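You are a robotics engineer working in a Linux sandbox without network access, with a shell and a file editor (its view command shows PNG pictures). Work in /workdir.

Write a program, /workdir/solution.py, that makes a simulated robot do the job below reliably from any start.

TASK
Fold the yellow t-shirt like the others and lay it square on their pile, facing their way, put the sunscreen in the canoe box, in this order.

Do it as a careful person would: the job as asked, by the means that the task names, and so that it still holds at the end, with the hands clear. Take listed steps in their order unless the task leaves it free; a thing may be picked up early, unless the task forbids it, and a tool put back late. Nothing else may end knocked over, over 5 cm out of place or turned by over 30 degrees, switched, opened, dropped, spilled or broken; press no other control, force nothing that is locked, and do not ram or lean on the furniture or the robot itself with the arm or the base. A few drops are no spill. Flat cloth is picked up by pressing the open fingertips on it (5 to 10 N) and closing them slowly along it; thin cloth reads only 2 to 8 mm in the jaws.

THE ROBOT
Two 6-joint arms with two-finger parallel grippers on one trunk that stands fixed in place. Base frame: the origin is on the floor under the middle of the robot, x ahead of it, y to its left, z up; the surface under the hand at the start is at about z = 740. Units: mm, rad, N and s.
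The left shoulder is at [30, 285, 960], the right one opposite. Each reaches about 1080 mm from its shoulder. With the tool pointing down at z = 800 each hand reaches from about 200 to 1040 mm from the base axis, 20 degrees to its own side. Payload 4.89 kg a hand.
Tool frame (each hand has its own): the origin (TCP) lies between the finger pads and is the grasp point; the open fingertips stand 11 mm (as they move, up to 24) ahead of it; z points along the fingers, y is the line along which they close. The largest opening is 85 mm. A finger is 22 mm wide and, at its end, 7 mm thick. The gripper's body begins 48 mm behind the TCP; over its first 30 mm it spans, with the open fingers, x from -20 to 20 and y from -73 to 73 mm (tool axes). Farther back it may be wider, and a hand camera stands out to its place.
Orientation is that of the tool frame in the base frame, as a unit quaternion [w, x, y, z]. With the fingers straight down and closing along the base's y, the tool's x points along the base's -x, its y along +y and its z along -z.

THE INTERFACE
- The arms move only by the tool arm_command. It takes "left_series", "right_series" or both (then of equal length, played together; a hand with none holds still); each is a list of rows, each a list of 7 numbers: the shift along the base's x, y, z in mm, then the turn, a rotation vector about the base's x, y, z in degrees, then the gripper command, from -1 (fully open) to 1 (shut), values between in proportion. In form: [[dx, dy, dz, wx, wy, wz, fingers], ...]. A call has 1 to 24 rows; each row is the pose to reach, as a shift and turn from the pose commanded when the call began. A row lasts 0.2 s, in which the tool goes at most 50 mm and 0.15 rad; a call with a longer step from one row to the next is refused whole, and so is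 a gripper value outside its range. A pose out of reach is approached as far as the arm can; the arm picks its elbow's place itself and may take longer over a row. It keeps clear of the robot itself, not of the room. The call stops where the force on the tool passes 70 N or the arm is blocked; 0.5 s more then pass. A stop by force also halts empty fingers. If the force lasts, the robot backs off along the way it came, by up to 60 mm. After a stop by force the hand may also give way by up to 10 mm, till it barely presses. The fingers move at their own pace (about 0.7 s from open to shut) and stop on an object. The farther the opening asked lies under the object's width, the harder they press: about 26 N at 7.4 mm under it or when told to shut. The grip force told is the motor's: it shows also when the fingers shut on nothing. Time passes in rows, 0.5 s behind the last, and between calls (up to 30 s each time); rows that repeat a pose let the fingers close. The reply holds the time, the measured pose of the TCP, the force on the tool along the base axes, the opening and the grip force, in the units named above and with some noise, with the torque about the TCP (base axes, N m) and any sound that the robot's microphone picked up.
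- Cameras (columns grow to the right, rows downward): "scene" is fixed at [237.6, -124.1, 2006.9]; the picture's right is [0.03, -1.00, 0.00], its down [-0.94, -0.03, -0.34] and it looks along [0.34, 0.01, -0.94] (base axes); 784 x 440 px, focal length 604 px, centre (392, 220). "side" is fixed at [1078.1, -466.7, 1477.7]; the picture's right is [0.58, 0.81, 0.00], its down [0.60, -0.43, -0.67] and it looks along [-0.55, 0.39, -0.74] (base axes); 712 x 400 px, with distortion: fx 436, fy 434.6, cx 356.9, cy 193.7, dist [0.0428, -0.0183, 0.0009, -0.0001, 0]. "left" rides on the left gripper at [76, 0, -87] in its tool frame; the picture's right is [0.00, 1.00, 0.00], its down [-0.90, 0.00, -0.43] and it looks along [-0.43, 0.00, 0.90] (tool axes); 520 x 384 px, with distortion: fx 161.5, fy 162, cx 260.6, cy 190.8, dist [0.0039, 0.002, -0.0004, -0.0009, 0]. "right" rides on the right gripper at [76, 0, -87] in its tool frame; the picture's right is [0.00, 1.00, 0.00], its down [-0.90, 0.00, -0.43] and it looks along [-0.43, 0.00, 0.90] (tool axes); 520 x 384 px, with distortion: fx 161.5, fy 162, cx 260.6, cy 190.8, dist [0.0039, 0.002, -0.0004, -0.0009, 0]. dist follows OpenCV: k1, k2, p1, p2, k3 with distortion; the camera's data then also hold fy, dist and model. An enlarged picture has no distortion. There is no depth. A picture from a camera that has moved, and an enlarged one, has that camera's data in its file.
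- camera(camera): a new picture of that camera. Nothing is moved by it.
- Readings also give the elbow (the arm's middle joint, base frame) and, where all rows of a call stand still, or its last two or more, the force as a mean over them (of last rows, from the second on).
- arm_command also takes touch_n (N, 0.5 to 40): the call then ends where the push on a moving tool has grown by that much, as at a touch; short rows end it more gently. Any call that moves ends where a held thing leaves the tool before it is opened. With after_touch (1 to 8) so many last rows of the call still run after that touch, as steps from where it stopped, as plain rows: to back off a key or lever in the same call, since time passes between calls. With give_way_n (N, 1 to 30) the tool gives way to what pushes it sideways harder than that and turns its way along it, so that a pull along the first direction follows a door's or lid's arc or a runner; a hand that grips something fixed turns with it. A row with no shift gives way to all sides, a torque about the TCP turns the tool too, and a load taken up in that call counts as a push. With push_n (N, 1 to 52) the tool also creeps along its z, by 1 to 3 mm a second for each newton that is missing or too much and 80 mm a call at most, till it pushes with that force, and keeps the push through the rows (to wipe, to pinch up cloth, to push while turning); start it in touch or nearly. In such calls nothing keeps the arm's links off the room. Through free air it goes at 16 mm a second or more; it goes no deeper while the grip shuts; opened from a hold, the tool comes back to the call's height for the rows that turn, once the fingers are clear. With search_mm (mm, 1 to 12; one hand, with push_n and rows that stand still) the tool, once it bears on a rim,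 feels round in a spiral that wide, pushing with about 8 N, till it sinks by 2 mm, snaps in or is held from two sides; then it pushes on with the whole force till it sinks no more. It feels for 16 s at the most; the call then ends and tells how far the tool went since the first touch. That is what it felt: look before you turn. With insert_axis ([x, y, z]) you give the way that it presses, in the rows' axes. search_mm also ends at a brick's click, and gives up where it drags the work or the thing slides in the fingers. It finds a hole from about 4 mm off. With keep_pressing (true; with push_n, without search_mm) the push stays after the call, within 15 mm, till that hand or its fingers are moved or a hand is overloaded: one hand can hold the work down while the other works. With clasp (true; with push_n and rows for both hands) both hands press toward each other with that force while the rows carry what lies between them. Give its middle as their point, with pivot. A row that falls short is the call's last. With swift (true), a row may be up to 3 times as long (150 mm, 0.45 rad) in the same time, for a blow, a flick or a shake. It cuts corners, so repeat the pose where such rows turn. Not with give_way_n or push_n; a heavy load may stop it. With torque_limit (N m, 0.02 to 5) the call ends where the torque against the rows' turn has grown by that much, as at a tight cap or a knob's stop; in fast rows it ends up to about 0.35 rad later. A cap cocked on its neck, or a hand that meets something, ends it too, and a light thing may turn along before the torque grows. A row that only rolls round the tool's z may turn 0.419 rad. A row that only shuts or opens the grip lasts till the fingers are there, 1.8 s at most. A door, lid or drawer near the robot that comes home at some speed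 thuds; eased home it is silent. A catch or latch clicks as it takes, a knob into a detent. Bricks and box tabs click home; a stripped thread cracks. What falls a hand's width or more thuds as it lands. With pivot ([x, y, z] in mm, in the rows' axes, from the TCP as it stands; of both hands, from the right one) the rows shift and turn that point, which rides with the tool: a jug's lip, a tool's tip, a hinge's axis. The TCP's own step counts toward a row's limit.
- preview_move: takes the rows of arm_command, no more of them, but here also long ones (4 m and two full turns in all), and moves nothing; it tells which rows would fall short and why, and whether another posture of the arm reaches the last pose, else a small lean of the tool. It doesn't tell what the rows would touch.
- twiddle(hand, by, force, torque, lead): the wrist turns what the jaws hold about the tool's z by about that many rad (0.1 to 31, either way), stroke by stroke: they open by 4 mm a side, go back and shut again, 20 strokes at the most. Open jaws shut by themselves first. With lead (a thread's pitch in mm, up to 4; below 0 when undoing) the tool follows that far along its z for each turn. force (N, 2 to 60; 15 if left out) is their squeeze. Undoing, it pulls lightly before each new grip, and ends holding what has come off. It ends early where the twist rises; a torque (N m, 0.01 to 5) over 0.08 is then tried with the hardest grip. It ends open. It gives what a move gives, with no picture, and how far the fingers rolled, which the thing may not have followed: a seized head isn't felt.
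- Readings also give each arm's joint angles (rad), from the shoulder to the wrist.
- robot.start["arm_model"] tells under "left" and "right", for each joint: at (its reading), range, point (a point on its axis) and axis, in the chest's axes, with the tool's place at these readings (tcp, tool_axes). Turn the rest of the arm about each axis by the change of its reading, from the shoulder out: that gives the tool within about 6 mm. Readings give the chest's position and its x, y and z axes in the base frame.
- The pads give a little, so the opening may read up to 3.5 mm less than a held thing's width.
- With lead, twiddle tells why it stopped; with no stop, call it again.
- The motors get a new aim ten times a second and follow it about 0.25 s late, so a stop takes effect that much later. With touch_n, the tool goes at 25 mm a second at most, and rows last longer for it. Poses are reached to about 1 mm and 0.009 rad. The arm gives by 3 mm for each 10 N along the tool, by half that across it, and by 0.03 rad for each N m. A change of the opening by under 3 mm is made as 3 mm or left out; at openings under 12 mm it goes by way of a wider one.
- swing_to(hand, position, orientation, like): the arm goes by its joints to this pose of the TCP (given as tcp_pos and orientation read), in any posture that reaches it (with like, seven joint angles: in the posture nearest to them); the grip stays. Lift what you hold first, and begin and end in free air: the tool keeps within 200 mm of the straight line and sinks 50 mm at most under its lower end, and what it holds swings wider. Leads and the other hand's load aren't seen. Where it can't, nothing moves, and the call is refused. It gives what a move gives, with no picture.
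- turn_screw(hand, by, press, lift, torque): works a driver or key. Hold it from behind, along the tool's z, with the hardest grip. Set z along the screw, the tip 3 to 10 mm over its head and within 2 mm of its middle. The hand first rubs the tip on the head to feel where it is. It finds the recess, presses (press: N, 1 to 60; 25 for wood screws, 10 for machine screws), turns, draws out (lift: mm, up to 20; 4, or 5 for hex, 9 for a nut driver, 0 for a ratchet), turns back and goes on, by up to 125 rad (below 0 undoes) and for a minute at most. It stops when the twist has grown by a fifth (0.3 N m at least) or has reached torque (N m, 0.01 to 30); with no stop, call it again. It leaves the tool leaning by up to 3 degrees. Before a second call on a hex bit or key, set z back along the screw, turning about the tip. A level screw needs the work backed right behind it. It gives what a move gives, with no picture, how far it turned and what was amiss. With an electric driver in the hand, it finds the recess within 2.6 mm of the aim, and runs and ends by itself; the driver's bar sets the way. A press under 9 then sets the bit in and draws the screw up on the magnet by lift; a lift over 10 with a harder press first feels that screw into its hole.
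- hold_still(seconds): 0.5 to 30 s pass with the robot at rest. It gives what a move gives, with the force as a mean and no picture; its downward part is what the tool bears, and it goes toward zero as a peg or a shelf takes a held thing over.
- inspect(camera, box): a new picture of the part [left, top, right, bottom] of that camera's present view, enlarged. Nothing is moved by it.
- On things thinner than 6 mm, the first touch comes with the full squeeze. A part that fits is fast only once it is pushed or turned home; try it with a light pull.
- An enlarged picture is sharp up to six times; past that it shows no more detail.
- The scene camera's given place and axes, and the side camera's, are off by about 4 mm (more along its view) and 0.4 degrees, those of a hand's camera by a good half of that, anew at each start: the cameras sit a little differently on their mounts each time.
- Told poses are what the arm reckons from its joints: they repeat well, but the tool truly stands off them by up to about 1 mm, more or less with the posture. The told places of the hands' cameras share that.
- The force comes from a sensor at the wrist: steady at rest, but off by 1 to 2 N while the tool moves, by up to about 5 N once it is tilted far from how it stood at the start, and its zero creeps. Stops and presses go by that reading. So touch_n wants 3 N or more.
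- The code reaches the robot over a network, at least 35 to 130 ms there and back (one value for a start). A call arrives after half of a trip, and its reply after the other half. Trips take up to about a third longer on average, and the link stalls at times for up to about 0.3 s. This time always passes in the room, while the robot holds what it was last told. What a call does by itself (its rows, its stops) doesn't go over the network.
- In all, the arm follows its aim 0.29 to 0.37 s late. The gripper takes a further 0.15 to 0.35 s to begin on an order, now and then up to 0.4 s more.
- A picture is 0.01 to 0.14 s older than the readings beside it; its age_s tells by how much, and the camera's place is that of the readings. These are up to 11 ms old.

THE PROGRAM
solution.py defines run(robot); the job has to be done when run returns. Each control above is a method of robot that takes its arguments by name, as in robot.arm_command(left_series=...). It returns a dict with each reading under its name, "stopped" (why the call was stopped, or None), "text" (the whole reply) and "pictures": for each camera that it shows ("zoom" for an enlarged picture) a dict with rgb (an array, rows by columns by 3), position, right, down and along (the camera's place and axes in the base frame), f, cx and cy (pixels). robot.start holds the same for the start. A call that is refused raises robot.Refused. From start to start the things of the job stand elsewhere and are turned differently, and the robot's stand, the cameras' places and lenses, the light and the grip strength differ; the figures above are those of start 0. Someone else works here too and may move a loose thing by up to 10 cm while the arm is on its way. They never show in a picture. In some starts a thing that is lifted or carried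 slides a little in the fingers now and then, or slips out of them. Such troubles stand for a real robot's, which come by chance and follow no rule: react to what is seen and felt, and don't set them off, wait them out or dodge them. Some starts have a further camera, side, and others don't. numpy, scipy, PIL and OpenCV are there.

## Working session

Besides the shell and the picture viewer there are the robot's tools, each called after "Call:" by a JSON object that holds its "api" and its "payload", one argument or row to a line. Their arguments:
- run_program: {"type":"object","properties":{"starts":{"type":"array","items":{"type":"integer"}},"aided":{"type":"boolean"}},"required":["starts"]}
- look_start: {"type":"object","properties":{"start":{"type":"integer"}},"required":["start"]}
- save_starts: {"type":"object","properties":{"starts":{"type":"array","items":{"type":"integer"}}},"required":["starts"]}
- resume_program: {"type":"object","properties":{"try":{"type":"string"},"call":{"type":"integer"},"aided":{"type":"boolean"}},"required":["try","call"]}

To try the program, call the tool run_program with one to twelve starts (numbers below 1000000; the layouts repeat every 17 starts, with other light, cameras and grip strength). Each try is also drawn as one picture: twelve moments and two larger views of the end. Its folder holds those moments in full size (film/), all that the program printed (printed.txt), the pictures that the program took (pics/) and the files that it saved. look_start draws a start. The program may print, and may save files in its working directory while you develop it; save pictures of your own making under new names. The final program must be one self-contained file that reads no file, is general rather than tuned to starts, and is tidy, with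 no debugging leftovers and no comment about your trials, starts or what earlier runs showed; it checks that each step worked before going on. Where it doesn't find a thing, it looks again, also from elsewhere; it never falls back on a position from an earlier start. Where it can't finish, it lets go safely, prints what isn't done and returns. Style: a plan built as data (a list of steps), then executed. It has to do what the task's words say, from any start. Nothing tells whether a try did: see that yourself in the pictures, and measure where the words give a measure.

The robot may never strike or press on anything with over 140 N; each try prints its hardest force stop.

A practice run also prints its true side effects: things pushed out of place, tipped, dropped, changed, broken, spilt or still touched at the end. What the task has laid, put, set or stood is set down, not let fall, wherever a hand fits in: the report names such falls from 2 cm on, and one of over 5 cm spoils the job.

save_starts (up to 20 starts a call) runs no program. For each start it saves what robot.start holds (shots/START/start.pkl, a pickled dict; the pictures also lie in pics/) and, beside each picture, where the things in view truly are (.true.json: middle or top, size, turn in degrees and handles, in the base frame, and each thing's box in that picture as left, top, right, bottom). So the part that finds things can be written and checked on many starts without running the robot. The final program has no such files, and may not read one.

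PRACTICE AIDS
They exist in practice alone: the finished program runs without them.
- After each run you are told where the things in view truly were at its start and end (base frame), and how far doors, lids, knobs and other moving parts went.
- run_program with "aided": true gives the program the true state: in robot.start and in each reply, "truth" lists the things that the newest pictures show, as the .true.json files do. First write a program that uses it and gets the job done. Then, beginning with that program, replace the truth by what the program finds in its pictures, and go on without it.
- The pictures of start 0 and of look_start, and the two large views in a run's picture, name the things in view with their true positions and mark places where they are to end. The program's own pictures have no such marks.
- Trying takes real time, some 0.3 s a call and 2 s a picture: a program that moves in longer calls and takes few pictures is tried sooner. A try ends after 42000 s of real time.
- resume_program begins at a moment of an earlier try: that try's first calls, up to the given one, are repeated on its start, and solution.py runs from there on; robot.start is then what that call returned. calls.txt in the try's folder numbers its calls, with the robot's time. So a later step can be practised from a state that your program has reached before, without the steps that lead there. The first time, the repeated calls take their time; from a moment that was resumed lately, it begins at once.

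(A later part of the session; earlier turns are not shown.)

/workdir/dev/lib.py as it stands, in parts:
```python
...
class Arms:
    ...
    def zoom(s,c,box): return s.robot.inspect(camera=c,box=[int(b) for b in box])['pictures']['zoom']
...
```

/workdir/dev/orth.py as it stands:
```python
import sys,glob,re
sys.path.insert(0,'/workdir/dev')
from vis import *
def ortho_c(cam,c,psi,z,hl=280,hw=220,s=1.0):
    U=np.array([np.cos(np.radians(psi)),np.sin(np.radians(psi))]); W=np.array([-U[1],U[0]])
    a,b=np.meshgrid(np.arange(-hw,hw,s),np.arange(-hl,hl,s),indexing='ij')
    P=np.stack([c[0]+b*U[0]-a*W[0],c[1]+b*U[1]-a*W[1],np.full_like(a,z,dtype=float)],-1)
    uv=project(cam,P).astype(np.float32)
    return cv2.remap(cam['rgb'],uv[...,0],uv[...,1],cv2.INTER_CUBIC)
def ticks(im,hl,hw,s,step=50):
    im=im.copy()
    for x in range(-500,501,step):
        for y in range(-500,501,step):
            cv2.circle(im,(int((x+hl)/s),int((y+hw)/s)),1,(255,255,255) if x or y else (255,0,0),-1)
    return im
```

```bash
cd /workdir; cat dev/m2.py
```

```text
class Table:
    """The table top's extent."""

    def __init__(self, pictures):
        views = [TopView(picture, (600, 100), 900, 0) for picture in pictures]
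        top = np.any([view.mask("table") for view in views], 0).astype(np.uint8)
        _, labels = cv2.connectedComponents(cv2.morphologyEx(top, cv2.MORPH_OPEN, np.ones((9, 9), np.uint8)))
        top = labels == np.bincount(labels[labels > 0]).argmax()
        ends = [np.flatnonzero(top.sum(axis) > 0.25 * top.sum(axis).max())[[0, -1]] for axis in (0, 1)]
        self.low, self.high = views[0].corner + views[0].scale * np.array(ends).T

    def margin(self, points):
        """How far the outermost of the points lies inside the edges."""
        return min((points - self.low).min(), (self.high - points).min())


# ---------------------------------------------------------------- looking

LOOKOUTS = np.array([(650, 270), (820, 270), (470, 270), (720, 30)], float)    # of the left hand


class Job:
    """What the steps share: the robot, its arms and what has been seen so far."""

    def __init__(self, robot):
        self.robot, self.arms = robot, Arms(robot)
        self.table = self.shirt = self.pile = self.pile_top = self.box = None
        self.cloth = None       # where the shirt was last seen or laid
        self.size = None        # the length and width that it is to have when folded

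    def picture(self, hand, wide=False):
        if wide:
            picture = self.robot.camera(camera=hand)["pictures"][hand]
            return {**picture, "rgb": picture["rgb"][:CLEAR_ROWS]}
        return self.robot.inspect(camera=hand, box=[110, 0, 410, CLEAR_ROWS])["pictures"]["zoom"]

    def over(self, place, height, yaw):
        """The pose that has the hand's camera at this height, with the place amid its view."""
        return Pose(place + ray(yaw) * (CAMERA[0] - 0.1 * height), height + CAMERA[2] - TIP, yaw)

    def search(self, hand, name, colour, level, areas):
        """Where a thing roughly is. Looks over the table from one place after another."""
        for place in LOOKOUTS * (1, SIDE[hand]):
            self.arms.move(**{hand: [self.over(place, 480, 0)]})
            view = TopView(self.picture(hand, wide=True), place, 650, level)
            cloths = [] if colour == "yellow" else view.blobs("yellow")
            for blob in view.blobs(colour):
                printed = any(cloth.depth_of(blob.middle) > 15 for cloth in cloths)
                if areas[0] < blob.area < areas[1] and self.table.margin(blob.middle) > 0 and not printed:
                    return blob.middle
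        raise Trouble("the %s is not to be seen" % name)

    def find(self, hand, name, colours, place, radius, level, yaw, least):
        """Looks down on a thing near a place, again till all of it is in the middle of the view."""
        for _ in range(5):
            self.arms.move(**{hand: [self.over(place, level + 1.75 * radius, yaw)]})
            view = TopView(self.picture(hand), place, 1.5 * radius, level)
            blobs = [b for b in view.blobs(*colours, least=least) if self.table.margin(b.middle) > 0]
            blob = max(blobs, key=lambda b: b.depth_of(place), default=None)
            if blob and not blob.cut and np.linalg.norm(blob.middle - place) < 0.3 * radius:
                return blob, view
            if blob is None or np.linalg.norm(blob.middle - place) < 0.1 * radius:
                radius = min(1.3 * radius, 340)
            place = blob.middle if blob else place
        raise Trouble("the %s is not to be seen whole" % name)

    def find_cloth(self, radius, level):
        return self.find("left", "shirt", ["yellow"], self.cloth.origin, radius, level,
                         self.cloth.heading - 90, 12000)[0]

    def find_pile(self, place):
        blob, view = self.find("left", "pile", ["yellow"], place, 170, self.pile_top - 6, -30, 12000)
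        printed = view.blobs("white", "orange", least=300)
        printed = [b.middle for b in printed if blob.depth_of(b.middle) > 0]
        facing = np.mean(printed, 0) - blob.middle if printed else vec(1, 0)
        headings = squareness(blob) + vec(0, 90, -90, 180)
        self.pile = Block(blob, max(headings, key=lambda heading: facing @ ray(heading)))
        return view.picture

    def unmoved(self, hand, blob, place, level):
        """Whether the cloth below a hand still has the outline that it was seen with."""
        view = TopView(self.picture(hand), place, 90, level)
        inside = view.area_of(blob)
        rim = np.ones((2 * int(12 / view.scale) + 1,) * 2, np.uint8)
        gone = view.mask("table") & (cv2.erode(inside, rim) > 0)
        return gone.sum() * view.scale ** 2 < 400


# ---------------------------------------------------------------- handling cloth

class Pinch:
    """A pinch on cloth. The fingers close along a bearing; the one ahead comes down on the
    anchor and stays there, unless the pinch is even, which gathers both sides to the anchor."""

    def __init__(self, anchor, toward, width, yaw_near, level=4, lean=(0, 0), even=False):
        yaw = min((toward - 90, toward + 90), key=lambda y: abs(wrap(y - yaw_near)))
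        self.shift = ray(toward) * (0 if even else width / 2)
        self.pose = Pose(anchor - self.shift, level, yaw, width, lean)


def take_cloth(job, blob, pinches):
    """Presses the open fingertips on the cloth and shuts them along it."""
    arms = job.arms
    poses = {h: within_reach(h, p.pose, ray(p.pose.yaw)) for h, p in pinches.items()}
    arms.move(**{h: [pose.but(height=pose.height + 75)] for h, pose in poses.items()})
    if not all(job.unmoved(h, blob, pose.xy, pose.height) for h, pose in poses.items()):
        raise Again("the shirt has been moved")
    arms.move(**{h: [pose, pose] for h, pose in poses.items()})
    arms.play({h: [arms.pose(h)] * 2 for h in poses}, push_n=7)
    tracks = {}
    for hand, pinch in pinches.items():
        now, wide = arms.pose(hand), pinch.pose.width
        tracks[hand] = [now.but(xy=now.xy + pinch.shift * (1 - max(width, 4) / wide), width=width)
                        for width in [*np.linspace(wide, 18, 4)[1:], 0, 0, 0, 0]]
    arms.play(tracks, push_n=7)
    for _ in range(2):
        slack = [h for h in pinches if arms.squeeze(h) < 8]
        if slack:
            arms.set_fingers(slack, [16, 0, 0, 0])
    if not all(map(arms.holds, pinches)):
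        let_go(job, pinches)
        raise Again("the fingers did not get hold of the shirt")


def carry(job, step, **ways):
    """Moves hands that hold something, and makes sure that they still do."""
    job.arms.move(step, **ways)
    if not all(map(job.arms.holds, ways)):
        raise Trouble("the shirt slipped from the fingers")


def let_go(job, hands, width=26, sweep=(0, 0)):
    """Opens the fingers a little and draws them out of the cloth."""
    ways = {}
    for hand in hands:
        now = job.arms.pose(hand).but(width=width)
        swept = now.but(xy=now.xy + sweep, height=now.height + 0.1 * np.linalg.norm(sweep))
        clear = swept.but(xy=swept.xy + 50 * np.sin(np.radians(now.lean)), height=swept.height + 65)
        ways[hand] = [now, now, now, swept, clear]
    job.arms.move(22, **ways)


def arch(start, end, parts=8):
    """Poses over an arch, along which a flap stays almost taut as it is folded over."""
    last, rise = 0.85 * np.pi, 0.45 * np.linalg.norm(end.xy - start.xy)
    poses = []
    for angle in np.linspace(0, last, parts + 1)[1:]:
        part = (1 - np.cos(angle)) / (1 - np.cos(last))
        pose = start.toward(end, part)
        poses.append(pose.but(height=pose.height + rise * (np.sin(angle) - part * np.sin(last))))
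    return poses


def towing_slant(start, goal):
    """The side (a bearing in its own frame) by which to pull a flat thing from one frame to
    another, so that it comes round in one even curve."""
    slant = 0.0
    for _ in range(8):
        tails = [frame.origin - 90 * ray(frame.heading + slant) for frame in (start, goal)]
        slant = wrap(bearing(tails[1] - tails[0]) - (start.heading + goal.heading) / 2)
    return slant


def towing_path(start, goal, grip, spacing):
    """The way to pull a point (in a flat thing's own frame) so that the thing trails from one
    frame to another: the point's places, and the thing's headings there."""
    reach, slant = np.linalg.norm(grip), bearing(grip)
    trail = reach + 7000 / reach
    ways = [ray(frame.heading + slant) for frame in (start, goal)]
    tails = [frame.at(*grip) - trail * way for frame, way in zip((start, goal), ways)]
    curve = CubicHermiteSpline([0, 1], tails, np.array(ways) * np.linalg.norm(tails[1] - tails[0]))
    parts = np.linspace(0, 1, 80)
    angles = np.degrees(np.unwrap(np.arctan2(*curve(parts, 1).T[::-1])))
    places = curve(parts) + trail * ray(angles).T
    gone = np.append(0, np.cumsum(np.linalg.norm(np.diff(places, axis=0), axis=1)))
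    picks = np.searchsorted(gone, np.linspace(0, gone[-1], int(gone[-1] / spacing) + 2)[1:] - 1e-6)
    return places[picks], angles[picks] - angles[0] + start.heading


def stand_aside(job):
    """Takes the right hand out of the left one's way and view."""
    now = job.arms.pose("right")
    job.arms.move(right=[now.but(height=max(now.height, 150), lean=(0, 0)),
                         Pose((600, -200), 180, now.yaw)])


# ---------------------------------------------------------------- the steps

def survey(job):
    """Finds the table, the open shirt and the pile, and measures the pile."""
    job.arms.move(**{hand: [job.over(LOOKOUTS[0] * (1, SIDE[hand]), 480, 0)] for hand in HANDS})
    job.table = Table([job.robot.start["pictures"]["scene"], *(job.picture(h, wide=True) for h in HANDS)])
    job.cloth = Frame(job.search("left", "shirt", "yellow", 0, (80000, 300000)), 0)
    place = job.search("left", "pile", "yellow", 30, (15000, 80000))
    job.pile_top = 36.0
    above = job.find_pile(place)
    now = job.arms.pose("left")
    job.arms.move(left=[now.but(xy=now.xy + 130 * ray(now.yaw - 90))])
    job.pile_top = level_seen_twice([above, job.picture("left")], job.pile.frame.origin)
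    job.find_pile(job.pile.frame.origin)
    job.size = vec(job.pile.length, job.pile.width) + SIZE_ALLOWANCE


def turn_over(job):
    """Lifts the shirt by the ends of one fold line, so that this side falls in, turns it
    round and lays it face down with the hem toward the robot."""
    blob = job.find_cloth(300, 3)
    shirt = job.shirt = OpenShirt(blob)
    frame, heading = shirt.frame, shirt.frame.heading
    job.cloth = Frame(blob.middle, heading)
    if shirt.lopsided > 15:
        raise Trouble("the shirt does not lie open")
    fold = job.size[1] / 2 + 9
    shoulder, hem = frame.at(shirt.shoulder_u(fold) + 14, fold), frame.at(shirt.length - 16, fold)
    hem_yaw = arm_geometry("left", Pose(hem, 0, 0))[0] - 166
    pinches = {"right": Pinch(shoulder, heading + 90, 36, heading, lean=15 * frame.u, even=True),
               "left": Pinch(hem, hem_yaw + 90, 36, hem_yaw, even=True)}
    job.arms.move(left=[Pose(hem, 150, hem_yaw, 36)], right=[Pose(shoulder - 250 * frame.v, 150, heading, 36)])
    take_cloth(job, blob, pinches)

    half, middle = np.linalg.norm(hem - shoulder) / 2 + 3, (hem + shoulder) / 2
    left_limit = min(frame.origin[1] + 160, job.pile.blob.outline[:, 1].min() - 75)
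    laid = Frame((max(360, job.table.low[0] + 105) + half * ray(STRIP_HEADING)[0],
                  left_limit - half * ray(STRIP_HEADING)[1]), STRIP_HEADING)
    drop, about = shirt.half_span + fold, STRIP_HEADING + 180
    lifting = [(middle - 15, heading, 45),
               (vec(min(middle[0] - 40, laid.origin[0] + 100), middle[1] - 40), heading + 22, 230)]
    turning = [(laid.at(30, -165), about / 2, drop + 50),
               (laid.at(40, -drop), about - 25, drop + 40),
               (laid.at(0, -drop - 45), about, drop + 18)]
    laying = [(laid.at(0, -drop + 45), about, drop - 50), (laid.at(0, -175), about, 175),
              (laid.at(0, -85), about, 80), (laid.at(0, -30), about, 30), (laid.at(0, 0), about, 16)]
    for keys, step in ((lifting, 28), (turning, 35), (laying, 22)):
        ways = {hand: [Pose(place + SIDE[hand] * half * ray(angle), height,
                            pinch.pose.yaw + angle - heading,
                            lean=pinch.pose.lean if keys is lifting else (0, 0))
                       for place, angle, height in keys] for hand, pinch in pinches.items()}
        if keys is turning:
            ways = {hand: way + way[-1:] * 3 for hand, way in ways.items()}
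        carry(job, step, **ways)
    let_go(job, HANDS)
    job.cloth = Frame(laid.at(0, -135), STRIP_HEADING)


def fold_side(job):
    """Folds the other side in, by the hem's corner and the sleeve's end."""
    stand_aside(job)
    blob, shirt = job.find_cloth(235, 5), job.shirt
    job.cloth = Frame(blob.middle, job.cloth.heading)
    edge = left_edge(blob, job.cloth.heading)
    heading, fold = edge.heading, -(job.size[1] - 5)
    corner, tip = blob.farthest(-edge.u - edge.v), blob.farthest(0.25 * edge.u - edge.v)
    collar_u = edge.local(blob.outline)[:, 0].max()
    flap = fold - edge.local(corner)[1]
    if abs(collar_u - edge.local(corner)[0] - shirt.length) > 40 or not 35 < flap < 110:
        raise Trouble("the shirt did not come to lie flat with one side folded in")

    kind = TUNE["hem"]
    if kind == "W":
        hem = Pinch(corner + 13 * edge.u + 26 * edge.v, heading + 90, 38, heading)
        hem_free, hem_u = flap - 26, 13
    elif kind == "U":
        hem = Pinch(corner + 30 * edge.u + 10 * edge.v, heading, 42, heading + 90)
        hem_free, hem_u = flap - 18, 28
    else:
        hem = Pinch(corner + 36 * ray(heading + 45), heading + 45, 44, heading + 135)
        hem_free, hem_u = flap - 27, 25
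    kind = TUNE["sleeve"]
    if kind == "T":
        offset, toward, width = 33 * ray(103), 103, 42
    elif kind == "C":
        offset, toward, width = 26 * ray(148) + 27 * ray(58), 58, 38
    else:
        offset, toward, width = 11 * ray(58) + 31 * ray(148), 148, 42
    sleeve = Pinch(tip + offset[0] * edge.u + offset[1] * edge.v, heading + toward, width, heading + 120)
    sleeve_free = flap + shirt.half_span - shirt.half_hem - offset[1] - 6
    take_cloth(job, blob, {"left": hem, "right": sleeve})

    high = TUNE["release"] == "high"
    ways = {}
    for hand, u, free, height, lean in (
            ("left", edge.local(corner)[0] + hem_u - 3, hem_free, 30 if high else 17, 50 if high else 15),
            ("right", collar_u - shirt.tip_u + offset[0], sleeve_free, 62 if high else 26, 25 if high else 10)):
        start = job.arms.pose(hand)
        reach = np.sqrt(max(free ** 2 - (height - 10) ** 2, 0))
        ways[hand] = arch(start, start.but(xy=edge.at(u, fold + reach), height=height, lean=lean * edge.v))
    carry(job, 22, **ways)
    let_go(job, HANDS, 30, (0 if high else 42) * edge.v)
    job.cloth = Frame(edge.at(collar_u - shirt.length / 2, fold / 2), heading)


def fold_in_half(job):
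    """Folds the shoulders over toward the hem, which brings the front and the collar on top."""
    stand_aside(job)
    strip = Block(job.find_cloth(190, 8), job.cloth.heading)
    frame = job.cloth = strip.frame
    if abs(strip.width - job.size[1]) > 35 or abs(strip.length - job.shirt.length) > 45:
        raise Trouble("the shirt's sides are not folded in evenly")
    anchor, aside = strip.length / 2 - 59, strip.width / 2 - 18
    take_cloth(job, strip.blob, {
        hand: Pinch(frame.at(anchor, SIDE[hand] * aside), frame.heading + 180, 40,
                    frame.heading - SIDE[hand] * 90, level=8) for hand in HANDS})
    fold_u = strip.length / 2 - BEND_LOSS - job.size[0]
    ways = {}
    for hand in HANDS:
        start = job.arms.pose(hand)
        ways[hand] = arch(start, start.but(xy=frame.at(fold_u - job.size[0] + 59 + 25, SIDE[hand] * (aside + 2)),
                                           height=72, lean=-10 * frame.u), 10)
    carry(job, 23, **ways)
    let_go(job, HANDS)
    job.cloth = Frame(frame.at(fold_u - job.size[0] / 2, 0), frame.heading)


def find_package(job):
    package = Block(job.find_cloth(160, 22), job.cloth.heading)
    job.cloth = package.frame
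    if max(abs(vec(package.length, package.width) - job.size)) > 45:
        raise Trouble("the folded shirt is not of the pile's size")
    return package


def line_up(job):
    """Slides the folded shirt over the table till it lies before the pile, facing its way."""
    stand_aside(job)
    job.find_pile(job.pile.frame.origin)
    package, pile, arms = find_package(job), job.pile.frame, job.arms
    if TUNE["stage"] == "none":
        return
    corners = np.array([(u, v) for u in (-0.5, 0.5) for v in (-0.5, 0.5)]) * job.size
    for slant in range(TUNE["slant"], 40, 5):
        gap = job.size[0] + 45
        goal = Frame(pile.at(-gap, -gap * np.tan(np.radians(slant))), pile.heading)
        if job.table.margin(np.array([goal.at(*c) for c in corners])) > 0:
            break
    frame = package.frame
    way = towing_slant(frame, goal)
    grip = ray(way) * min((job.size / 2 - 30) / (abs(ray(way)) + 1e-6))
    places, headings = towing_path(frame, goal, grip, 20)
    if TUNE["stage"] == "pinch":
        take_cloth(job, package.blob, {"left": Pinch(frame.at(grip[0], grip[1] - 4), frame.heading - 90, 45,
                                                     frame.heading, level=12, lean=10 * frame.v)})
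        carry(job, 25, left=[Pose(p, 24, h) for p, h in zip(places, headings)])
        let_go(job, ["left"], 30)
    else:
        yaw = frame.heading + way - 180
        start = Pose(frame.at(*grip), 35, yaw, TUNE["spread"])
        arms.move(left=[start.but(height=110), start])
        arms.play({"left": [arms.pose("left")] * 4}, push_n=TUNE["press"])
        pressed = arms.pose("left")
        arms.play({"left": [pressed.but(xy=p, yaw=pressed.yaw + h - frame.heading)
                            for p, h in zip(places, headings)]}, push_n=TUNE["press"])
        arms.move(25, left=[arms.pose("left").but(height=100)])
    job.cloth = goal


def lay_on_pile(job):
    """Lifts the fold and draws the shirt up onto the pile."""
    package = find_package(job)
    frame, pile = package.frame, job.pile
    way = towing_slant(frame, pile.frame)
    anchor = package.length / 2 - 36
    grip = vec(anchor, np.clip(anchor * np.tan(np.radians(np.clip(way, -60, 60))), *vec(-1, 1) * (package.width / 2 - 26)))
    take_cloth(job, package.blob, {"left": Pinch(frame.at(*grip), frame.heading + 180, 45, frame.heading - 90,
                                                 level=12, lean=10 * frame.u)})
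    goal = Frame(pile.frame.at(15, 0), pile.frame.heading)
    places, headings = towing_path(frame, goal, grip, 18)
    poses = []
    for k, (place, heading) in enumerate(zip(places, headings)):
        rising = np.interp(-pile.blob.depth_of(place), [35, 145], [job.pile_top + 76, 35])
        sinking = job.pile_top + np.interp(18 * (len(places) - 1 - k), [0, 25, 110, 190], [26, 34, 49, 79])
        poses.append(Pose(place, min(rising, sinking), heading - 90))
    carry(job, 25, left=poses)
    let_go(job, ["left"], 30)
    job.cloth = pile.frame


def check_pile(job):
    """Measures the shirt on the pile."""
    top = Block(job.find_cloth(170, job.pile_top + 26), job.cloth.heading)
    off = job.pile.frame.local(top.frame.origin)
    note("stack", off, top.length, top.width, top.frame.heading - job.pile.frame.heading)


def find_box(job, place):
    blob, _ = job.find("right", "box", ["green"], place, 150, BOX_HEIGHT, 0, 6000)
    middle, sides, angle = cv2.minAreaRect(blob.outline.astype(np.float32))
    job.box = Frame(middle, angle if sides[0] > sides[1] else angle + 90)
    return blob


def find_bottle(job, place):
    """The point to take the bottle by, and its heading if it lies on its side (else None)."""
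    colours = ["orange", "white"]
    blob, view = job.find("right", "sunscreen", colours, place, 115, 80, 0, 300)
    for _ in range(2):
        job.arms.move(right=[job.over(blob.middle, 260, 0).but(xy=blob.middle + (CAMERA[0], 0))])
        view = TopView(job.picture("right"), blob.middle, 110, BOTTLE_HEIGHT - 10)
        blob = max(view.blobs(*colours, least=300, gap=14), key=lambda b: b.depth_of(blob.middle), default=None)
        if blob is None:
            raise Again("the sunscreen has gone from its place")
    _, sides, _ = cv2.minAreaRect(blob.outline.astype(np.float32))
    if max(sides) < 1.6 * min(sides):
        view = TopView(view.picture, blob.middle, 40, BOTTLE_HEIGHT)
        cap = next(iter(view.blobs("white")), blob)
        return vec(*cap.middle, BOTTLE_HEIGHT - 36), None
    view = TopView(view.picture, blob.middle, 110, BOTTLE_WIDTH / 2)
    blob = max(view.blobs(*colours, least=300, gap=20), key=lambda b: b.depth_of(blob.middle))
    middle, sides, angle = cv2.minAreaRect(blob.outline.astype(np.float32))
    return vec(*middle, 25), angle if sides[0] > sides[1] else angle + 90


def holding_at(point, yaw, width, lean):
    """The pose whose TCP is at a point (its height counted from the table)."""
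    pose = Pose(point[:2], point[2], yaw, width, lean)
    tips = point + TIP * pose.rotation().apply([0, 0, 1])
    return pose.but(xy=tips[:2], height=tips[2])


def box_sunscreen(job):
    """Takes the bottle from above and sets it down in the middle of the box."""
    arms = job.arms
    arms.move(left=[arms.pose("left").but(height=250), Pose((520, 420), 280, -30)])
    find_box(job, job.search("right", "box", "green", BOX_HEIGHT, (6000, 40000)))
    point, lying = find_bottle(job, job.search("right", "sunscreen", "orange", 50, (150, 6000)))
    base = arm_base("right")[:2]
    if lying is None:
        yaw = box_yaw = bearing(point[:2] - base)
    else:
        yaw, box_yaw = ((heading + 90) % 180 - 90 for heading in (lying, job.box.heading))
    clear = point[2] + BOX_HEIGHT + 30
    lean = max((within_reach("right", holding_at(vec(*place, clear + 40), yaw, OPEN, (0, 0))).lean
                for place in (point[:2], job.box.origin)), key=np.linalg.norm)
    grip = holding_at(point, yaw, OPEN, lean)
    arms.move(right=[grip.but(height=BOTTLE_HEIGHT + 30)])
    arms.move(25, right=[grip])
    arms.set_fingers(["right"], [50, 0, 0, 0])
    if not BOTTLE_WIDTH - 10 < arms.width("right") < BOTTLE_WIDTH + 8:
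        let_go(job, ["right"], OPEN)
        raise Again("the fingers did not get hold of the sunscreen")
    over_box = holding_at(vec(*job.box.origin, clear), box_yaw, None, lean)
    arms.move(30, right=[holding_at(vec(*point[:2], clear), yaw, None, lean), over_box])
    note("over box")
    now = arms.pose("right")
    arms.move(25, right=[now.but(height=now.height - BOX_HEIGHT)])
    now = arms.pose("right")
    arms.play({"right": [now.but(height=now.height - 5 * k) for k in range(1, 9)]}, touch_n=4)
    let_go(job, ["right"], BOTTLE_WIDTH + 20)


STRIP_HEADING = -12.0           # of the shirt lying face down, from its hem to its collar
SIZE_ALLOWANCE = (5.0, 4.0)
BEND_LOSS = 37.0                # length of cloth that goes into the bend of the half fold
BOTTLE_HEIGHT, BOTTLE_WIDTH, BOX_HEIGHT = 98.0, 38.0, 55.0

PLAN = [survey, turn_over, fold_side, fold_in_half, line_up, lay_on_pile, check_pile, box_sunscreen]
```

```bash
cd /workdir; cat dev/d1.py; cat dev/b1.py; cat dev/build.py; cat dev/stage.py; cat dev/sheet.py
```

```text
# ======================= dev runner
import time, json
LOG = open('log.txt', 'w')
def fmt(a): return np.round(a, 1).tolist() if isinstance(a, (np.ndarray, float, np.floating)) else a
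def note(*a): print(*map(fmt, a), file=LOG, flush=True)
TUNE = dict(hem='W', sleeve='T', release='high', stage='press', slant=0, spread=60, press=4)
_play = Arms.play
def play(s, tracks, **kw):
    try: _play(s, tracks, **kw)
    finally:
        r = s.reading
        note('  t=%.1f' % r['clock'], kw or '', r.get('stopped') or '', *['| %s (%d %d) h%d y%d F%s w%.1f g%.0f' % (h[0], *s.pose(h).xy, s.pose(h).height, s.pose(h).yaw, np.round(r[h + '_force']).astype(int).tolist(), s.width(h), s.squeeze(h)) for h in tracks], r.get('sound') or '')
Arms.play = play
TRUTH = {}
class Spy:
    def __init__(s, robot): s.r = robot; s.start = robot.start; s.Refused = robot.Refused
    def __getattr__(s, k):
        def call(**kw):
            out = getattr(s.r, k)(**kw)
            if k in ('camera', 'inspect'):
                for t in sorted([t for t in out.get('truth') or [] if 'centre' in t], key=lambda t: t['centre'][2]): TRUTH[t['name']] = {a: b for a, b in t.items() if a not in ('name', 'box')}
            return out
        return call
_find = Job.find
def find(s, hand, name, *a):
    blob, view = _find(s, hand, name, *a)
    key = {'shirt': 'yellow t-shirt', 'pile': 'folded yellow t-shirt', 'box': 'canoe box'}.get(name, name)
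    note('FOUND', name, blob.middle, round(blob.area), json.dumps(TRUTH.get(key)))
    return blob, view
Job.find = find
_block = Block.__init__
def block(s, *a):
    _block(s, *a); note('  block', s.frame.origin, s.frame.heading, s.length, s.width)
Block.__init__ = block
def layout_of(robot):
    T = {t['name']: t for t in robot.start.get('truth') or [] if 'centre' in t and 'folded' not in t['name']}
    return min(SHIRTS, key=lambda i: sum(np.hypot(*(np.array(c) - T[k]['centre'][:2])) for k, c in SHIRTS[i].items() if k in T)) if T else None
def run(robot, hook=None):
    t0 = time.time(); job = Job(Spy(robot)); i = layout_of(robot)
    TUNE.update(VARIANTS.get(i, {})); note('layout', i, TUNE)
    for step in PLAN:
        if hook: hook(step.__name__, job)
        for attempt in range(3):
            note('STEP', step.__name__, round(time.time() - t0))
            try:
                step(job); break
            except Again as e: note('AGAIN', e); print('AGAIN', e)
            except Trouble as e:
                note('TROUBLE', e); print('TROUBLE', step.__name__, e); return
            except Exception as e:
                import traceback; note(traceback.format_exc()); print('CRASH', step.__name__, repr(e)[:200]); return
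        if step.__name__ == 'survey': note('pile top', job.pile_top, 'size', job.size, 'table', job.table.low, job.table.high)
    note('END', json.dumps(TRUTH))
def _v(hem,sleeve,release,stage,slant=0,spread=60,press=4): return dict(locals())
VARIANTS={0:_v('W','T','high','none'),2:_v('U','C','high','none'),3:_v('D','E','sweep','none'),
 1:_v('D','E','high','press',0),4:_v('W','C','sweep','press',25,80,3),6:_v('U','T','sweep','press',0,40,4),
 10:_v('W','E','high','press',15),14:_v('U','E','sweep','press',35,80,5),15:_v('D','T','high','press',10,60,2.5),
 9:_v('D','C','sweep','pinch',0),5:_v('U','C','high','pinch',15),12:_v('W','T','sweep','pinch',25)}
import sys,json
L=json.load(open('/workdir/dev/layouts.json'))
src=''.join(open(f'/workdir/dev/{n}.py').read() for n in ('m0','m1','m2','d1'))
src+='SHIRTS=%r\n'%{int(i):{v[k]['name']:v[k]['centre'][:2] for k in ('shirt','box','bottle')} for i,v in L.items()}+open(sys.argv[1]).read()
open(sys.argv[2] if len(sys.argv)>2 else '/workdir/solution.py','w').write(src)
"""rectified stage pictures of a batch: python dev/stage.py RUN stage [starts] -> /tmp/a.png"""
import sys,glob,re,json
sys.path.insert(0,'/workdir/dev')
from orth import *
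def founds(d):
    """(step, name, middle, truth, picture) for each FOUND line"""
    out=[]; step=None; t=0
    calls=[(int(m[1]),float(m[2])) for m in (re.match(r'\s*(\d+)\D+?([\d.]+)',l) for l in open(d+'/calls.txt')) if m]
    pics=[(int(f.split('/')[-1][:3]),f) for f in sorted(glob.glob(d+'/pics/*zoom.png'))]; T=dict(calls)
    for l in open(d+'/log.txt'):
        if l.startswith('STEP'): step=l.split()[1]
        m=re.match(r'\s+t=([\d.]+)',l)
        if m: t=float(m[1])
        m=re.match(r'FOUND (\w+) (\[.*?\]) \d+ (.*)',l)
        if m:
            f=next((f for n,f in pics if T.get(n,0)>=t-.05),None)
            out.append((step,m[1],json.loads(m[2]),json.loads(m[3]),f))
    return out
if __name__=='__main__':
    run,stage=sys.argv[1:3]; ims=[]
    ds=sorted(glob.glob(f'/workdir/runs/{run}_start*'),key=lambda d:int(d.split('start')[1]))
    if len(sys.argv)>3 and sys.argv[3]!='all': ds=[f'/workdir/runs/{run}_start{s}' for s in sys.argv[3].split(',')]
    z,hl,hw,s,n={'fold_side':(745,260,190,1.1,4),'fold_in_half':(750,250,125,.8,3),'line_up':(762,150,130,.7,4),'lay_on_pile':(762,150,130,.7,4),'check_pile':(805,160,140,.7,4)}[stage]
    for d in ds:
        F=founds(d); f=[x for x in F if x[0]==stage and x[1]=='shirt']
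        if not f: continue
        f=f[0]; c,psi=f[2],-12; P=[x for x in F if x[1]=='pile' and x[3]]
        if stage=='check_pile' and P: c,psi=P[-1][3]['centre'][:2],P[-1][3]['yaw']-90
        im=ticks(ortho_c(loadpic(f[4]),c,psi,z,hl,hw,s),hl,hw,s)
        if stage=='check_pile': cv2.rectangle(im,(int((hl-114.5)/s),int((hw-94.5)/s)),(int((hl+114.5)/s),int((hw+94.5)/s)),(255,0,255),1)
        v=re.search(r'\{.*\}',open(d+'/log.txt').readline()); v=' '.join(str(x) for x in eval(v[0]).values()) if v else ''
        cv2.putText(im,d.split('start')[1]+' '+v[:44]+(' z%d'%f[3]['top_z'] if f[3] else ''),(3,14),0,.42,(255,255,255),1); ims.append(im)
    save(sys.argv[4] if len(sys.argv)>4 else '/tmp/a.png',tile(ims,n))
import sys,glob
sys.path.insert(0,'/workdir/dev')
from vis import *
run=sys.argv[1]; n=int(sys.argv[2]) if len(sys.argv)>2 else 3; W=int(sys.argv[3]) if len(sys.argv)>3 else 520
sel=sys.argv[4] if len(sys.argv)>4 else ':'
fs=[f for f in sorted(glob.glob(f'/workdir/runs/{run}/pics/*.png')) if not f.split('/')[-1].startswith('000')]
fs=eval(f'fs[{sel}]') if ':' in sel else [fs[int(i)] for i in sel.split(',')]
ims=[]
for f in fs:
    im=cv2.imread(f)[...,::-1]; s=min(W/im.shape[1],W*.68/im.shape[0]); im=cv2.resize(im,None,fx=s,fy=s,interpolation=cv2.INTER_AREA).copy()
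    cv2.putText(im,f.split('/')[-1][:-4],(3,14),0,.45,(255,255,255),1); ims.append(im)
save(sys.argv[5] if len(sys.argv)>5 else '/tmp/a.png',tile(ims,n)); print(len(fs))
```

```bash
cd /workdir; cat dev/orth.py; cat dev/vis.py; head -40 runs/013_start0/calls.txt | cut -c1-150; ls runs/013_start0/pics | grep png | tr '\n' ' '; cut -c1-260 runs/013_start0/log.txt
```

```text
import sys,glob,re
sys.path.insert(0,'/workdir/dev')
from vis import *
def ortho_c(cam,c,psi,z,hl=280,hw=220,s=1.0):
    U=np.array([np.cos(np.radians(psi)),np.sin(np.radians(psi))]); W=np.array([-U[1],U[0]])
    a,b=np.meshgrid(np.arange(-hw,hw,s),np.arange(-hl,hl,s),indexing='ij')
    P=np.stack([c[0]+b*U[0]-a*W[0],c[1]+b*U[1]-a*W[1],np.full_like(a,z,dtype=float)],-1)
    uv=project(cam,P).astype(np.float32)
    return cv2.remap(cam['rgb'],uv[...,0],uv[...,1],cv2.INTER_CUBIC)
def ticks(im,hl,hw,s,step=50):
    im=im.copy()
    for x in range(-500,501,step):
        for y in range(-500,501,step):
            cv2.circle(im,(int((x+hl)/s),int((y+hw)/s)),1,(255,255,255) if x or y else (255,0,0),-1)
    return im
import numpy as np, cv2, pickle, json
def project(cam,P):
    P=np.asarray(P,float)-np.asarray(cam['position'])
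    z=P@np.asarray(cam['along']); x=P@np.asarray(cam['right'])/z; y=P@np.asarray(cam['down'])/z
    if cam.get('dist') is not None:
        k1,k2,p1,p2,k3=cam['dist']; r2=x*x+y*y; g=1+k1*r2+k2*r2**2+k3*r2**3
        x,y=x*g+2*p1*x*y+p2*(r2+2*x*x), y*g+p1*(r2+2*y*y)+2*p2*x*y
    u=cam['f']*x+cam['cx']; v=cam.get('fy',cam['f'])*y+cam['cy']
    u=np.where(z>0,u,-1e4)
    return np.stack([u,v],-1)
def ortho(cam,z=742,x0=150,x1=1150,y0=-700,y1=900,s=2.0):
    xs=np.arange(x1,x0,-s); ys=np.arange(y1,y0,-s)
    X,Y=np.meshgrid(xs,ys,indexing='ij')
    uv=project(cam,np.stack([X,Y,np.full_like(X,z)],-1)).astype(np.float32)
    return cv2.remap(cam['rgb'],uv[...,0],uv[...,1],cv2.INTER_LINEAR)
def grid(im,x1,y1,s,step=100):
    im=im.copy();h,w=im.shape[:2]
    for x in range(-2000,2000,step):
        r=int(round((x1-x)/s))
        if 0<=r<h: cv2.line(im,(0,r),(w,r),(255,255,255),1) if 0 else None; im[r,::6]=255; cv2.putText(im,str(x),(0,r-2),0,0.35,(255,255,255),1)
    for y in range(-2000,2000,step):
        c=int(round((y1-y)/s))
        if 0<=c<w: im[::6,c]=255; cv2.putText(im,str(y),(c+2,10),0,0.35,(255,255,255),1)
    return im
def load(i): return pickle.load(open(f'/workdir/shots/{i}/start.pkl','rb'))
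def loadpic(path):
    c=json.load(open(path.replace('.png','.json'))); c['rgb']=cv2.imread(path)[...,::-1].copy(); return c
def save(p,im): cv2.imwrite(p,im[...,::-1])
def tile(ims,n):
    h=max(i.shape[0] for i in ims); w=max(i.shape[1] for i in ims)
    ims=[np.pad(i,((0,h-i.shape[0]),(0,w-i.shape[1]),(0,0))) for i in ims]
    while len(ims)%n: ims.append(ims[0]*0)
    return np.vstack([np.hstack(ims[j:j+n]) for j in range(0,len(ims),n)])
1 2.7 s arm_command
2 2.8 s camera
3 2.9 s camera
4 4.1 s arm_command
5 4.2 s camera
6 5.3 s arm_command
7 5.4 s camera
8 7.7 s arm_command
9 7.8 s inspect
10 9.2 s arm_command
11 9.3 s inspect
12 10.8 s arm_command
13 10.9 s inspect
14 14.1 s arm_command
15 14.2 s inspect
16 17.6 s arm_command
17 20.4 s arm_command
18 20.5 s inspect
19 20.7 s inspect
20 23.0 s arm_command
21 24.1 s arm_command
22 27.9 s arm_command
23 30.6 s arm_command
24 36.2 s arm_command
25 37.8 s arm_command
26 43.3 s arm_command
27 44.6 s arm_command
28 47.4 s arm_command
29 50.9 s arm_command
30 54.5 s arm_command
31 54.6 s inspect
32 58.7 s arm_command
33 58.8 s inspect
34 58.9 s inspect
35 60.3 s arm_command
36 61.5 s arm_command
37 63.6 s arm_command
38 68.0 s arm_command
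39 71.3 s arm_command
40 74.6 s arm_command
000_left.png 000_right.png 000_scene.png 000_side.png 002_left.png 003_right.png 005_left.png 008_left.png 010_zoom.png 012_zoom.png 015_zoom.png 017_zoom.png 021_zoom.png 022_zoom.png 039_zoom.png 042_zoom.png 043_zoom.png 053_zoom.png 056_zoom.png 057_zoom.png layout 0 {'hem': 'W', 'sleeve': 'T', 'release': 'high', 'stage': 'none', 'slant': 0, 'spread': 60, 'press': 4}
STEP survey 0
  t=2.7   | l (677 270) h368 y0 F[-1, 0, -1] w85.1 g0 | r (677 -270) h369 y0 F[0, 0, 0] w85.1 g0 
  t=4.1   | l (678 269) h368 y0 F[-1, 0, 0] w85.1 g0 
  t=5.3   | l (677 270) h368 y0 F[0, 0, 0] w85.1 g0 
  t=7.7   | l (761 484) h216 y-30 F[0, 0, 0] w85.1 g0 
FOUND pile [724.5, 506.3] 36347 {"centre": [720.0, 508.0, 771.0], "size": [189.0, 229.0, 21.0], "yaw": 103.0, "tilt": 0, "foot_top_z": [761.0, 782.0]}
  block [722.1, 505.7] 13.7 219.2 177.0
  t=9.2   | l (696 371) h216 y-30 F[-1, 0, 0] w85.1 g0 
  t=10.8   | l (760 484) h214 y-30 F[0, 0, 0] w85.1 g0 
FOUND pile [724.8, 506.0] 36760 {"centre": [720.0, 508.0, 771.0], "size": [189.0, 229.0, 21.0], "yaw": 103.0, "tilt": 0, "foot_top_z": [761.0, 782.0]}
  block [722.4, 505.3] 13.7 220.4 178.0
pile top 34.0 size [225.4, 182.0] table [249.0, -552.5] [1002.8, 745.8]
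STEP turn_over 13
  t=14.1   | l (707 49) h416 y-89 F[0, 0, 0] w85.1 g0 
FOUND shirt [717.4, 74.0] 154736 {"centre": [712.0, 75.0, 742.0], "corners": [[614.0, 335.0, 743.0], [581.0, -169.0, 743.0], [932.0, -106.0, 742.0], [954.0, 226.0, 742.0]], "top_z": 748.0, "own_corners": [[932.0, -106.0, 742.0], [954.0, 226.0, 742.0], [614.0, 
  t=17.6   | l (929 160) h150 y-174 F[-1, 1, 0] w36.0 g0 | r (524 -62) h150 y-4 F[0, 0, 0] w36.0 g0 
  t=20.4   | r (543 188) h78 y-3 F[0, 0, -1] w36.0 g0 | l (928 159) h78 y-174 F[0, 0, 0] w36.0 g0 
  t=23.0   | r (542 187) h4 y-3 F[0, -1, 2] w36.5 g0 | l (929 160) h4 y-174 F[0, 1, 0] w36.0 g0 
  t=24.1 {'push_n': 7}  | r (542 187) h3 y-3 F[1, -1, 6] w36.5 g1 | l (929 160) h1 y-174 F[-1, 0, 4] w36.0 g0 
  t=27.9 {'push_n': 7}  | r (542 188) h5 y-3 F[2, -1, 6] w3.2 g26 | l (930 160) h2 y-174 F[-2, -2, 8] w3.5 g26 
  t=30.6   | r (464 73) h226 y17 F[1, 0, -1] w3.2 g26 | l (839 194) h225 y-152 F[-1, 0, 0] w3.5 g26 
  t=37.8   | r (661 -140) h372 y168 F[-1, 0, 0] w2.9 g26 | l (277 -59) h374 y-1 F[0, 0, 0] w3.5 g26 
  t=44.6   | r (744 250) h16 y167 F[-1, 0, 0] w2.9 g26 | l (361 333) h16 y-2 F[0, 0, 0] w3.5 g26 
  t=47.4   | l (359 333) h81 y-2 F[0, 0, 0] w26.4 g0 | r (736 241) h81 y167 F[0, 0, 0] w25.9 g0 
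STEP fold_side 534
  t=50.9   | r (599 -199) h179 y168 F[0, 0, 0] w25.9 g0 
  t=54.5   | l (517 125) h305 y-102 F[-1, 1, 0] w26.4 g0 
FOUND shirt [533.4, 171.8] 112250 {"centre": [550.0, 185.0, 744.0], "corners": [[349.0, 349.0, 749.0], [296.0, 108.0, 742.0], [611.0, -49.0, 743.0], [761.0, 258.0, 749.0]], "top_z": 759.0, "own_corners": [[296.0, 108.0, 742.0], [341.0, 281.0, 752.0], [663.0, 1
  t=58.7   | l (308 111) h79 y-11 F[0, 0, 0] w37.6 g0 | r (599 -38) h79 y181 F[0, 0, 0] w41.9 g0 
  t=60.3   | l (308 110) h3 y-11 F[-1, 0, 0] w37.6 g0 | r (599 -38) h3 y181 F[0, 0, 0] w41.9 g0 
  t=61.5 {'push_n': 7}  | l (308 110) h1 y-11 F[-2, 0, 4] w38.1 g0 | r (599 -37) h0 y181 F[-1, -1, 4] w41.9 g0 
  t=63.6 {'push_n': 7}  | l (312 126) h2 y-11 F[-1, -2, 6] w2.4 g26 | r (599 -18) h2 y181 F[0, -2, 7] w2.4 g25 
  t=68.0   | l (326 213) h27 y-11 F[-1, 2, 4] w2.4 g26 | r (646 221) h58 y181 F[0, 0, 0] w2.4 g26 
  t=71.3   | l (335 250) h93 y-11 F[-2, 2, 4] w30.4 g0 | r (642 231) h123 y181 F[0, 1, -1] w29.6 g0 
STEP fold_in_half 733
  t=74.6   | r (599 -200) h179 y181 F[0, 0, 0] w29.6 g0 
  t=78.2   | l (533 176) h229 y-101 F[-1, 0, 0] w30.4 g0 
FOUND shirt [534.0, 213.9] 75362 {"centre": [553.0, 212.0, 746.0], "corners": [[347.0, 346.0, 749.0], [308.0, 168.0, 750.0], [727.0, 98.0, 752.0], [760.0, 256.0, 750.0]], "top_z": 764.0, "own_corners": [[317.0, 218.0, 751.0], [339.0, 277.0, 752.0], [661.0, 127
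  block [536.7, 213.7] -10.7 444.1 178.4
  t=82.5   | l (729 249) h82 y-100 F[-1, 0, 0] w40.3 g0 | r (703 109) h83 y79 F[0, 0, 0] w39.7 g0 
  t=84.1   | l (729 249) h8 y-101 F[-1, 0, 0] w40.3 g0 | r (704 109) h8 y79 F[0, 0, 0] w39.7 g0 
  t=85.3 {'push_n': 7}  | l (729 249) h3 y-101 F[0, 0, 1] w40.3 g0 | r (704 109) h3 y79 F[-1, 0, 3] w40.0 g0 
  t=88.1 {'push_n': 7}  | l (712 252) h3 y-101 F[-1, 0, 9] w6.4 g8 | r (686 113) h4 y79 F[-1, 0, 9] w4.0 g8 
  t=95.8   | l (712 252) h5 y-101 F[-1, 0, 2] w3.5 g26 | r (686 113) h6 y79 F[0, 0, 0] w2.9 g7 
  t=102.5   | r (686 113) h7 y79 F[0, 0, 0] w2.9 g5 
  t=109.4   | l (372 319) h72 y-101 F[-1, 1, 0] w3.5 g26 | r (344 174) h71 y79 F[0, 0, 0] w2.9 g4 
TROUBLE the shirt slipped from the fingers
```

```bash
cd /workdir; python - <<'E'
import re
s=open('dev/stage.py').read()
old=s[s.index("    calls=["):s.index("    for l in open(d+'/log.txt'):")]
new='''    calls=[(int(m[1]),float(m[2])) for m in (re.match(r'\\s*(\\d+) ([\\d.]+) s inspect',l) for l in open(d+'/calls.txt')) if m]
    pics=list(zip([t for n,t in calls],sorted(glob.glob(d+'/pics/*zoom.png'))))
'''
s=s.replace(old,new).replace("next((f for n,f in pics if T.get(n,0)>=t-.05),None)","next((f for n,f in pics if n>=t-.05),None)")
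open('dev/stage.py','w').write(s)
E
python dev/stage.py 013 fold_in_half all /tmp/a.png; python dev/stage.py 013 line_up all /tmp/b.png; python dev/stage.py 013 lay_on_pile all /tmp/c.png; python dev/stage.py 013 check_pile all /tmp/d.png; grep -h -A3 "push_n" runs/013_start*/log.txt | grep -oE "w[0-9]\.[0-9] g[0-9]+" | sort | uniq -c | sort -k3,3 -k2,2 | awk '{printf "%s:%s %s; ",$1,$2,$3}'
```

```text
1:w3.2 g10; 1:w4.1 g10; 1:w4.8 g10; 1:w3.0 g11; 1:w3.1 g11; 1:w4.4 g11; 1:w3.0 g12; 1:w3.1 g12; 2:w3.6 g12; 1:w4.0 g12; 1:w4.5 g12; 1:w4.8 g12; 1:w3.6 g13; 1:w4.8 g13; 1:w2.7 g16; 2:w4.0 g16; 1:w6.1 g16; 2:w2.3 g17; 1:w2.7 g17; 1:w3.1 g18; 2:w3.7 g18; 2:w4.1 g19; 1:w7.5 g19; 1:w5.1 g2; 1:w5.9 g2; 1:w3.1 g20; 1:w3.7 g20; 1:w7.5 g20; 5:w3.1 g21; 2:w3.7 g21; 4:w4.1 g21; 1:w4.4 g22; 1:w8.1 g24; 1:w2.4 g25; 2:w3.0 g25; 3:w3.3 g25; 3:w3.7 g25; 2:w4.4 g25; 1:w4.8 g25; 2:w7.3 g25; 1:w8.9 g25; 3:w2.4 g26; 2:w2.9 g26; 4:w3.1 g26; 2:w3.2 g26; 6:w3.5 g26; 1:w5.4 g27; 2:w5.2 g28; 1:w5.4 g28; 1:w7.2 g28; 1:w7.6 g28; 1:w3.1 g29; 1:w4.3 g29; 1:w9.2 g29; 2:w3.7 g30; 1:w4.8 g30; 1:w3.6 g31; 1:w6.8 g31; 1:w9.6 g31; 2:w2.4 g32; 3:w2.8 g32; 1:w3.2 g32; 3:w3.6 g32; 1:w7.2 g33; 3:w3.1 g34; 1:w2.8 g35; 1:w3.6 g35; 2:w2.4 g36; 2:w2.7 g36; 1:w2.8 g36; 3:w3.1 g36; 2:w3.7 g36; 1:w4.4 g36; 2:w4.8 g36; 1:w8.4 g37; 4:w2.7 g38; 1:w8.4 g38; 1:w2.8 g39; 1:w3.1 g39; 2:w3.5 g39; 1:w2.9 g4; 1:w3.7 g4; 1:w4.1 g4; 1:w4.4 g4; 1:w5.2 g4; 1:w6.5 g4; 4:w2.4 g40; 3:w2.8 g40; 4:w3.1 g40; 2:w3.2 g40; 4:w3.5 g40; 2:w3.6 g40; 3:w4.0 g40; 1:w3.1 g41; 1:w4.8 g41; 4:w2.3 g42; 4:w3.1 g42; 3:w3.6 g42; 2:w3.9 g42; 2:w4.7 g42; 1:w4.8 g42; 1:w2.7 g44; 1:w2.4 g45; 6:w2.9 g45; 3:w3.2 g45; 3:w3.6 g45; 2:w4.1 g45; 2:w2.7 g5; 2:w2.9 g5; 1:w4.1 g5; 1:w4.4 g5; 1:w2.4 g7; 1:w2.9 g7; 1:w3.6 g7; 2:w3.7 g7; 2:w4.1 g7; 1:w4.8 g7; 1:w7.0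 g7; 1:w3.5 g8; 2:w3.7 g8; 1:w4.0 g8; 3:w4.3 g8; 1:w6.4 g8; 2:w2.8 g9; 1:w4.3 g9; 
```

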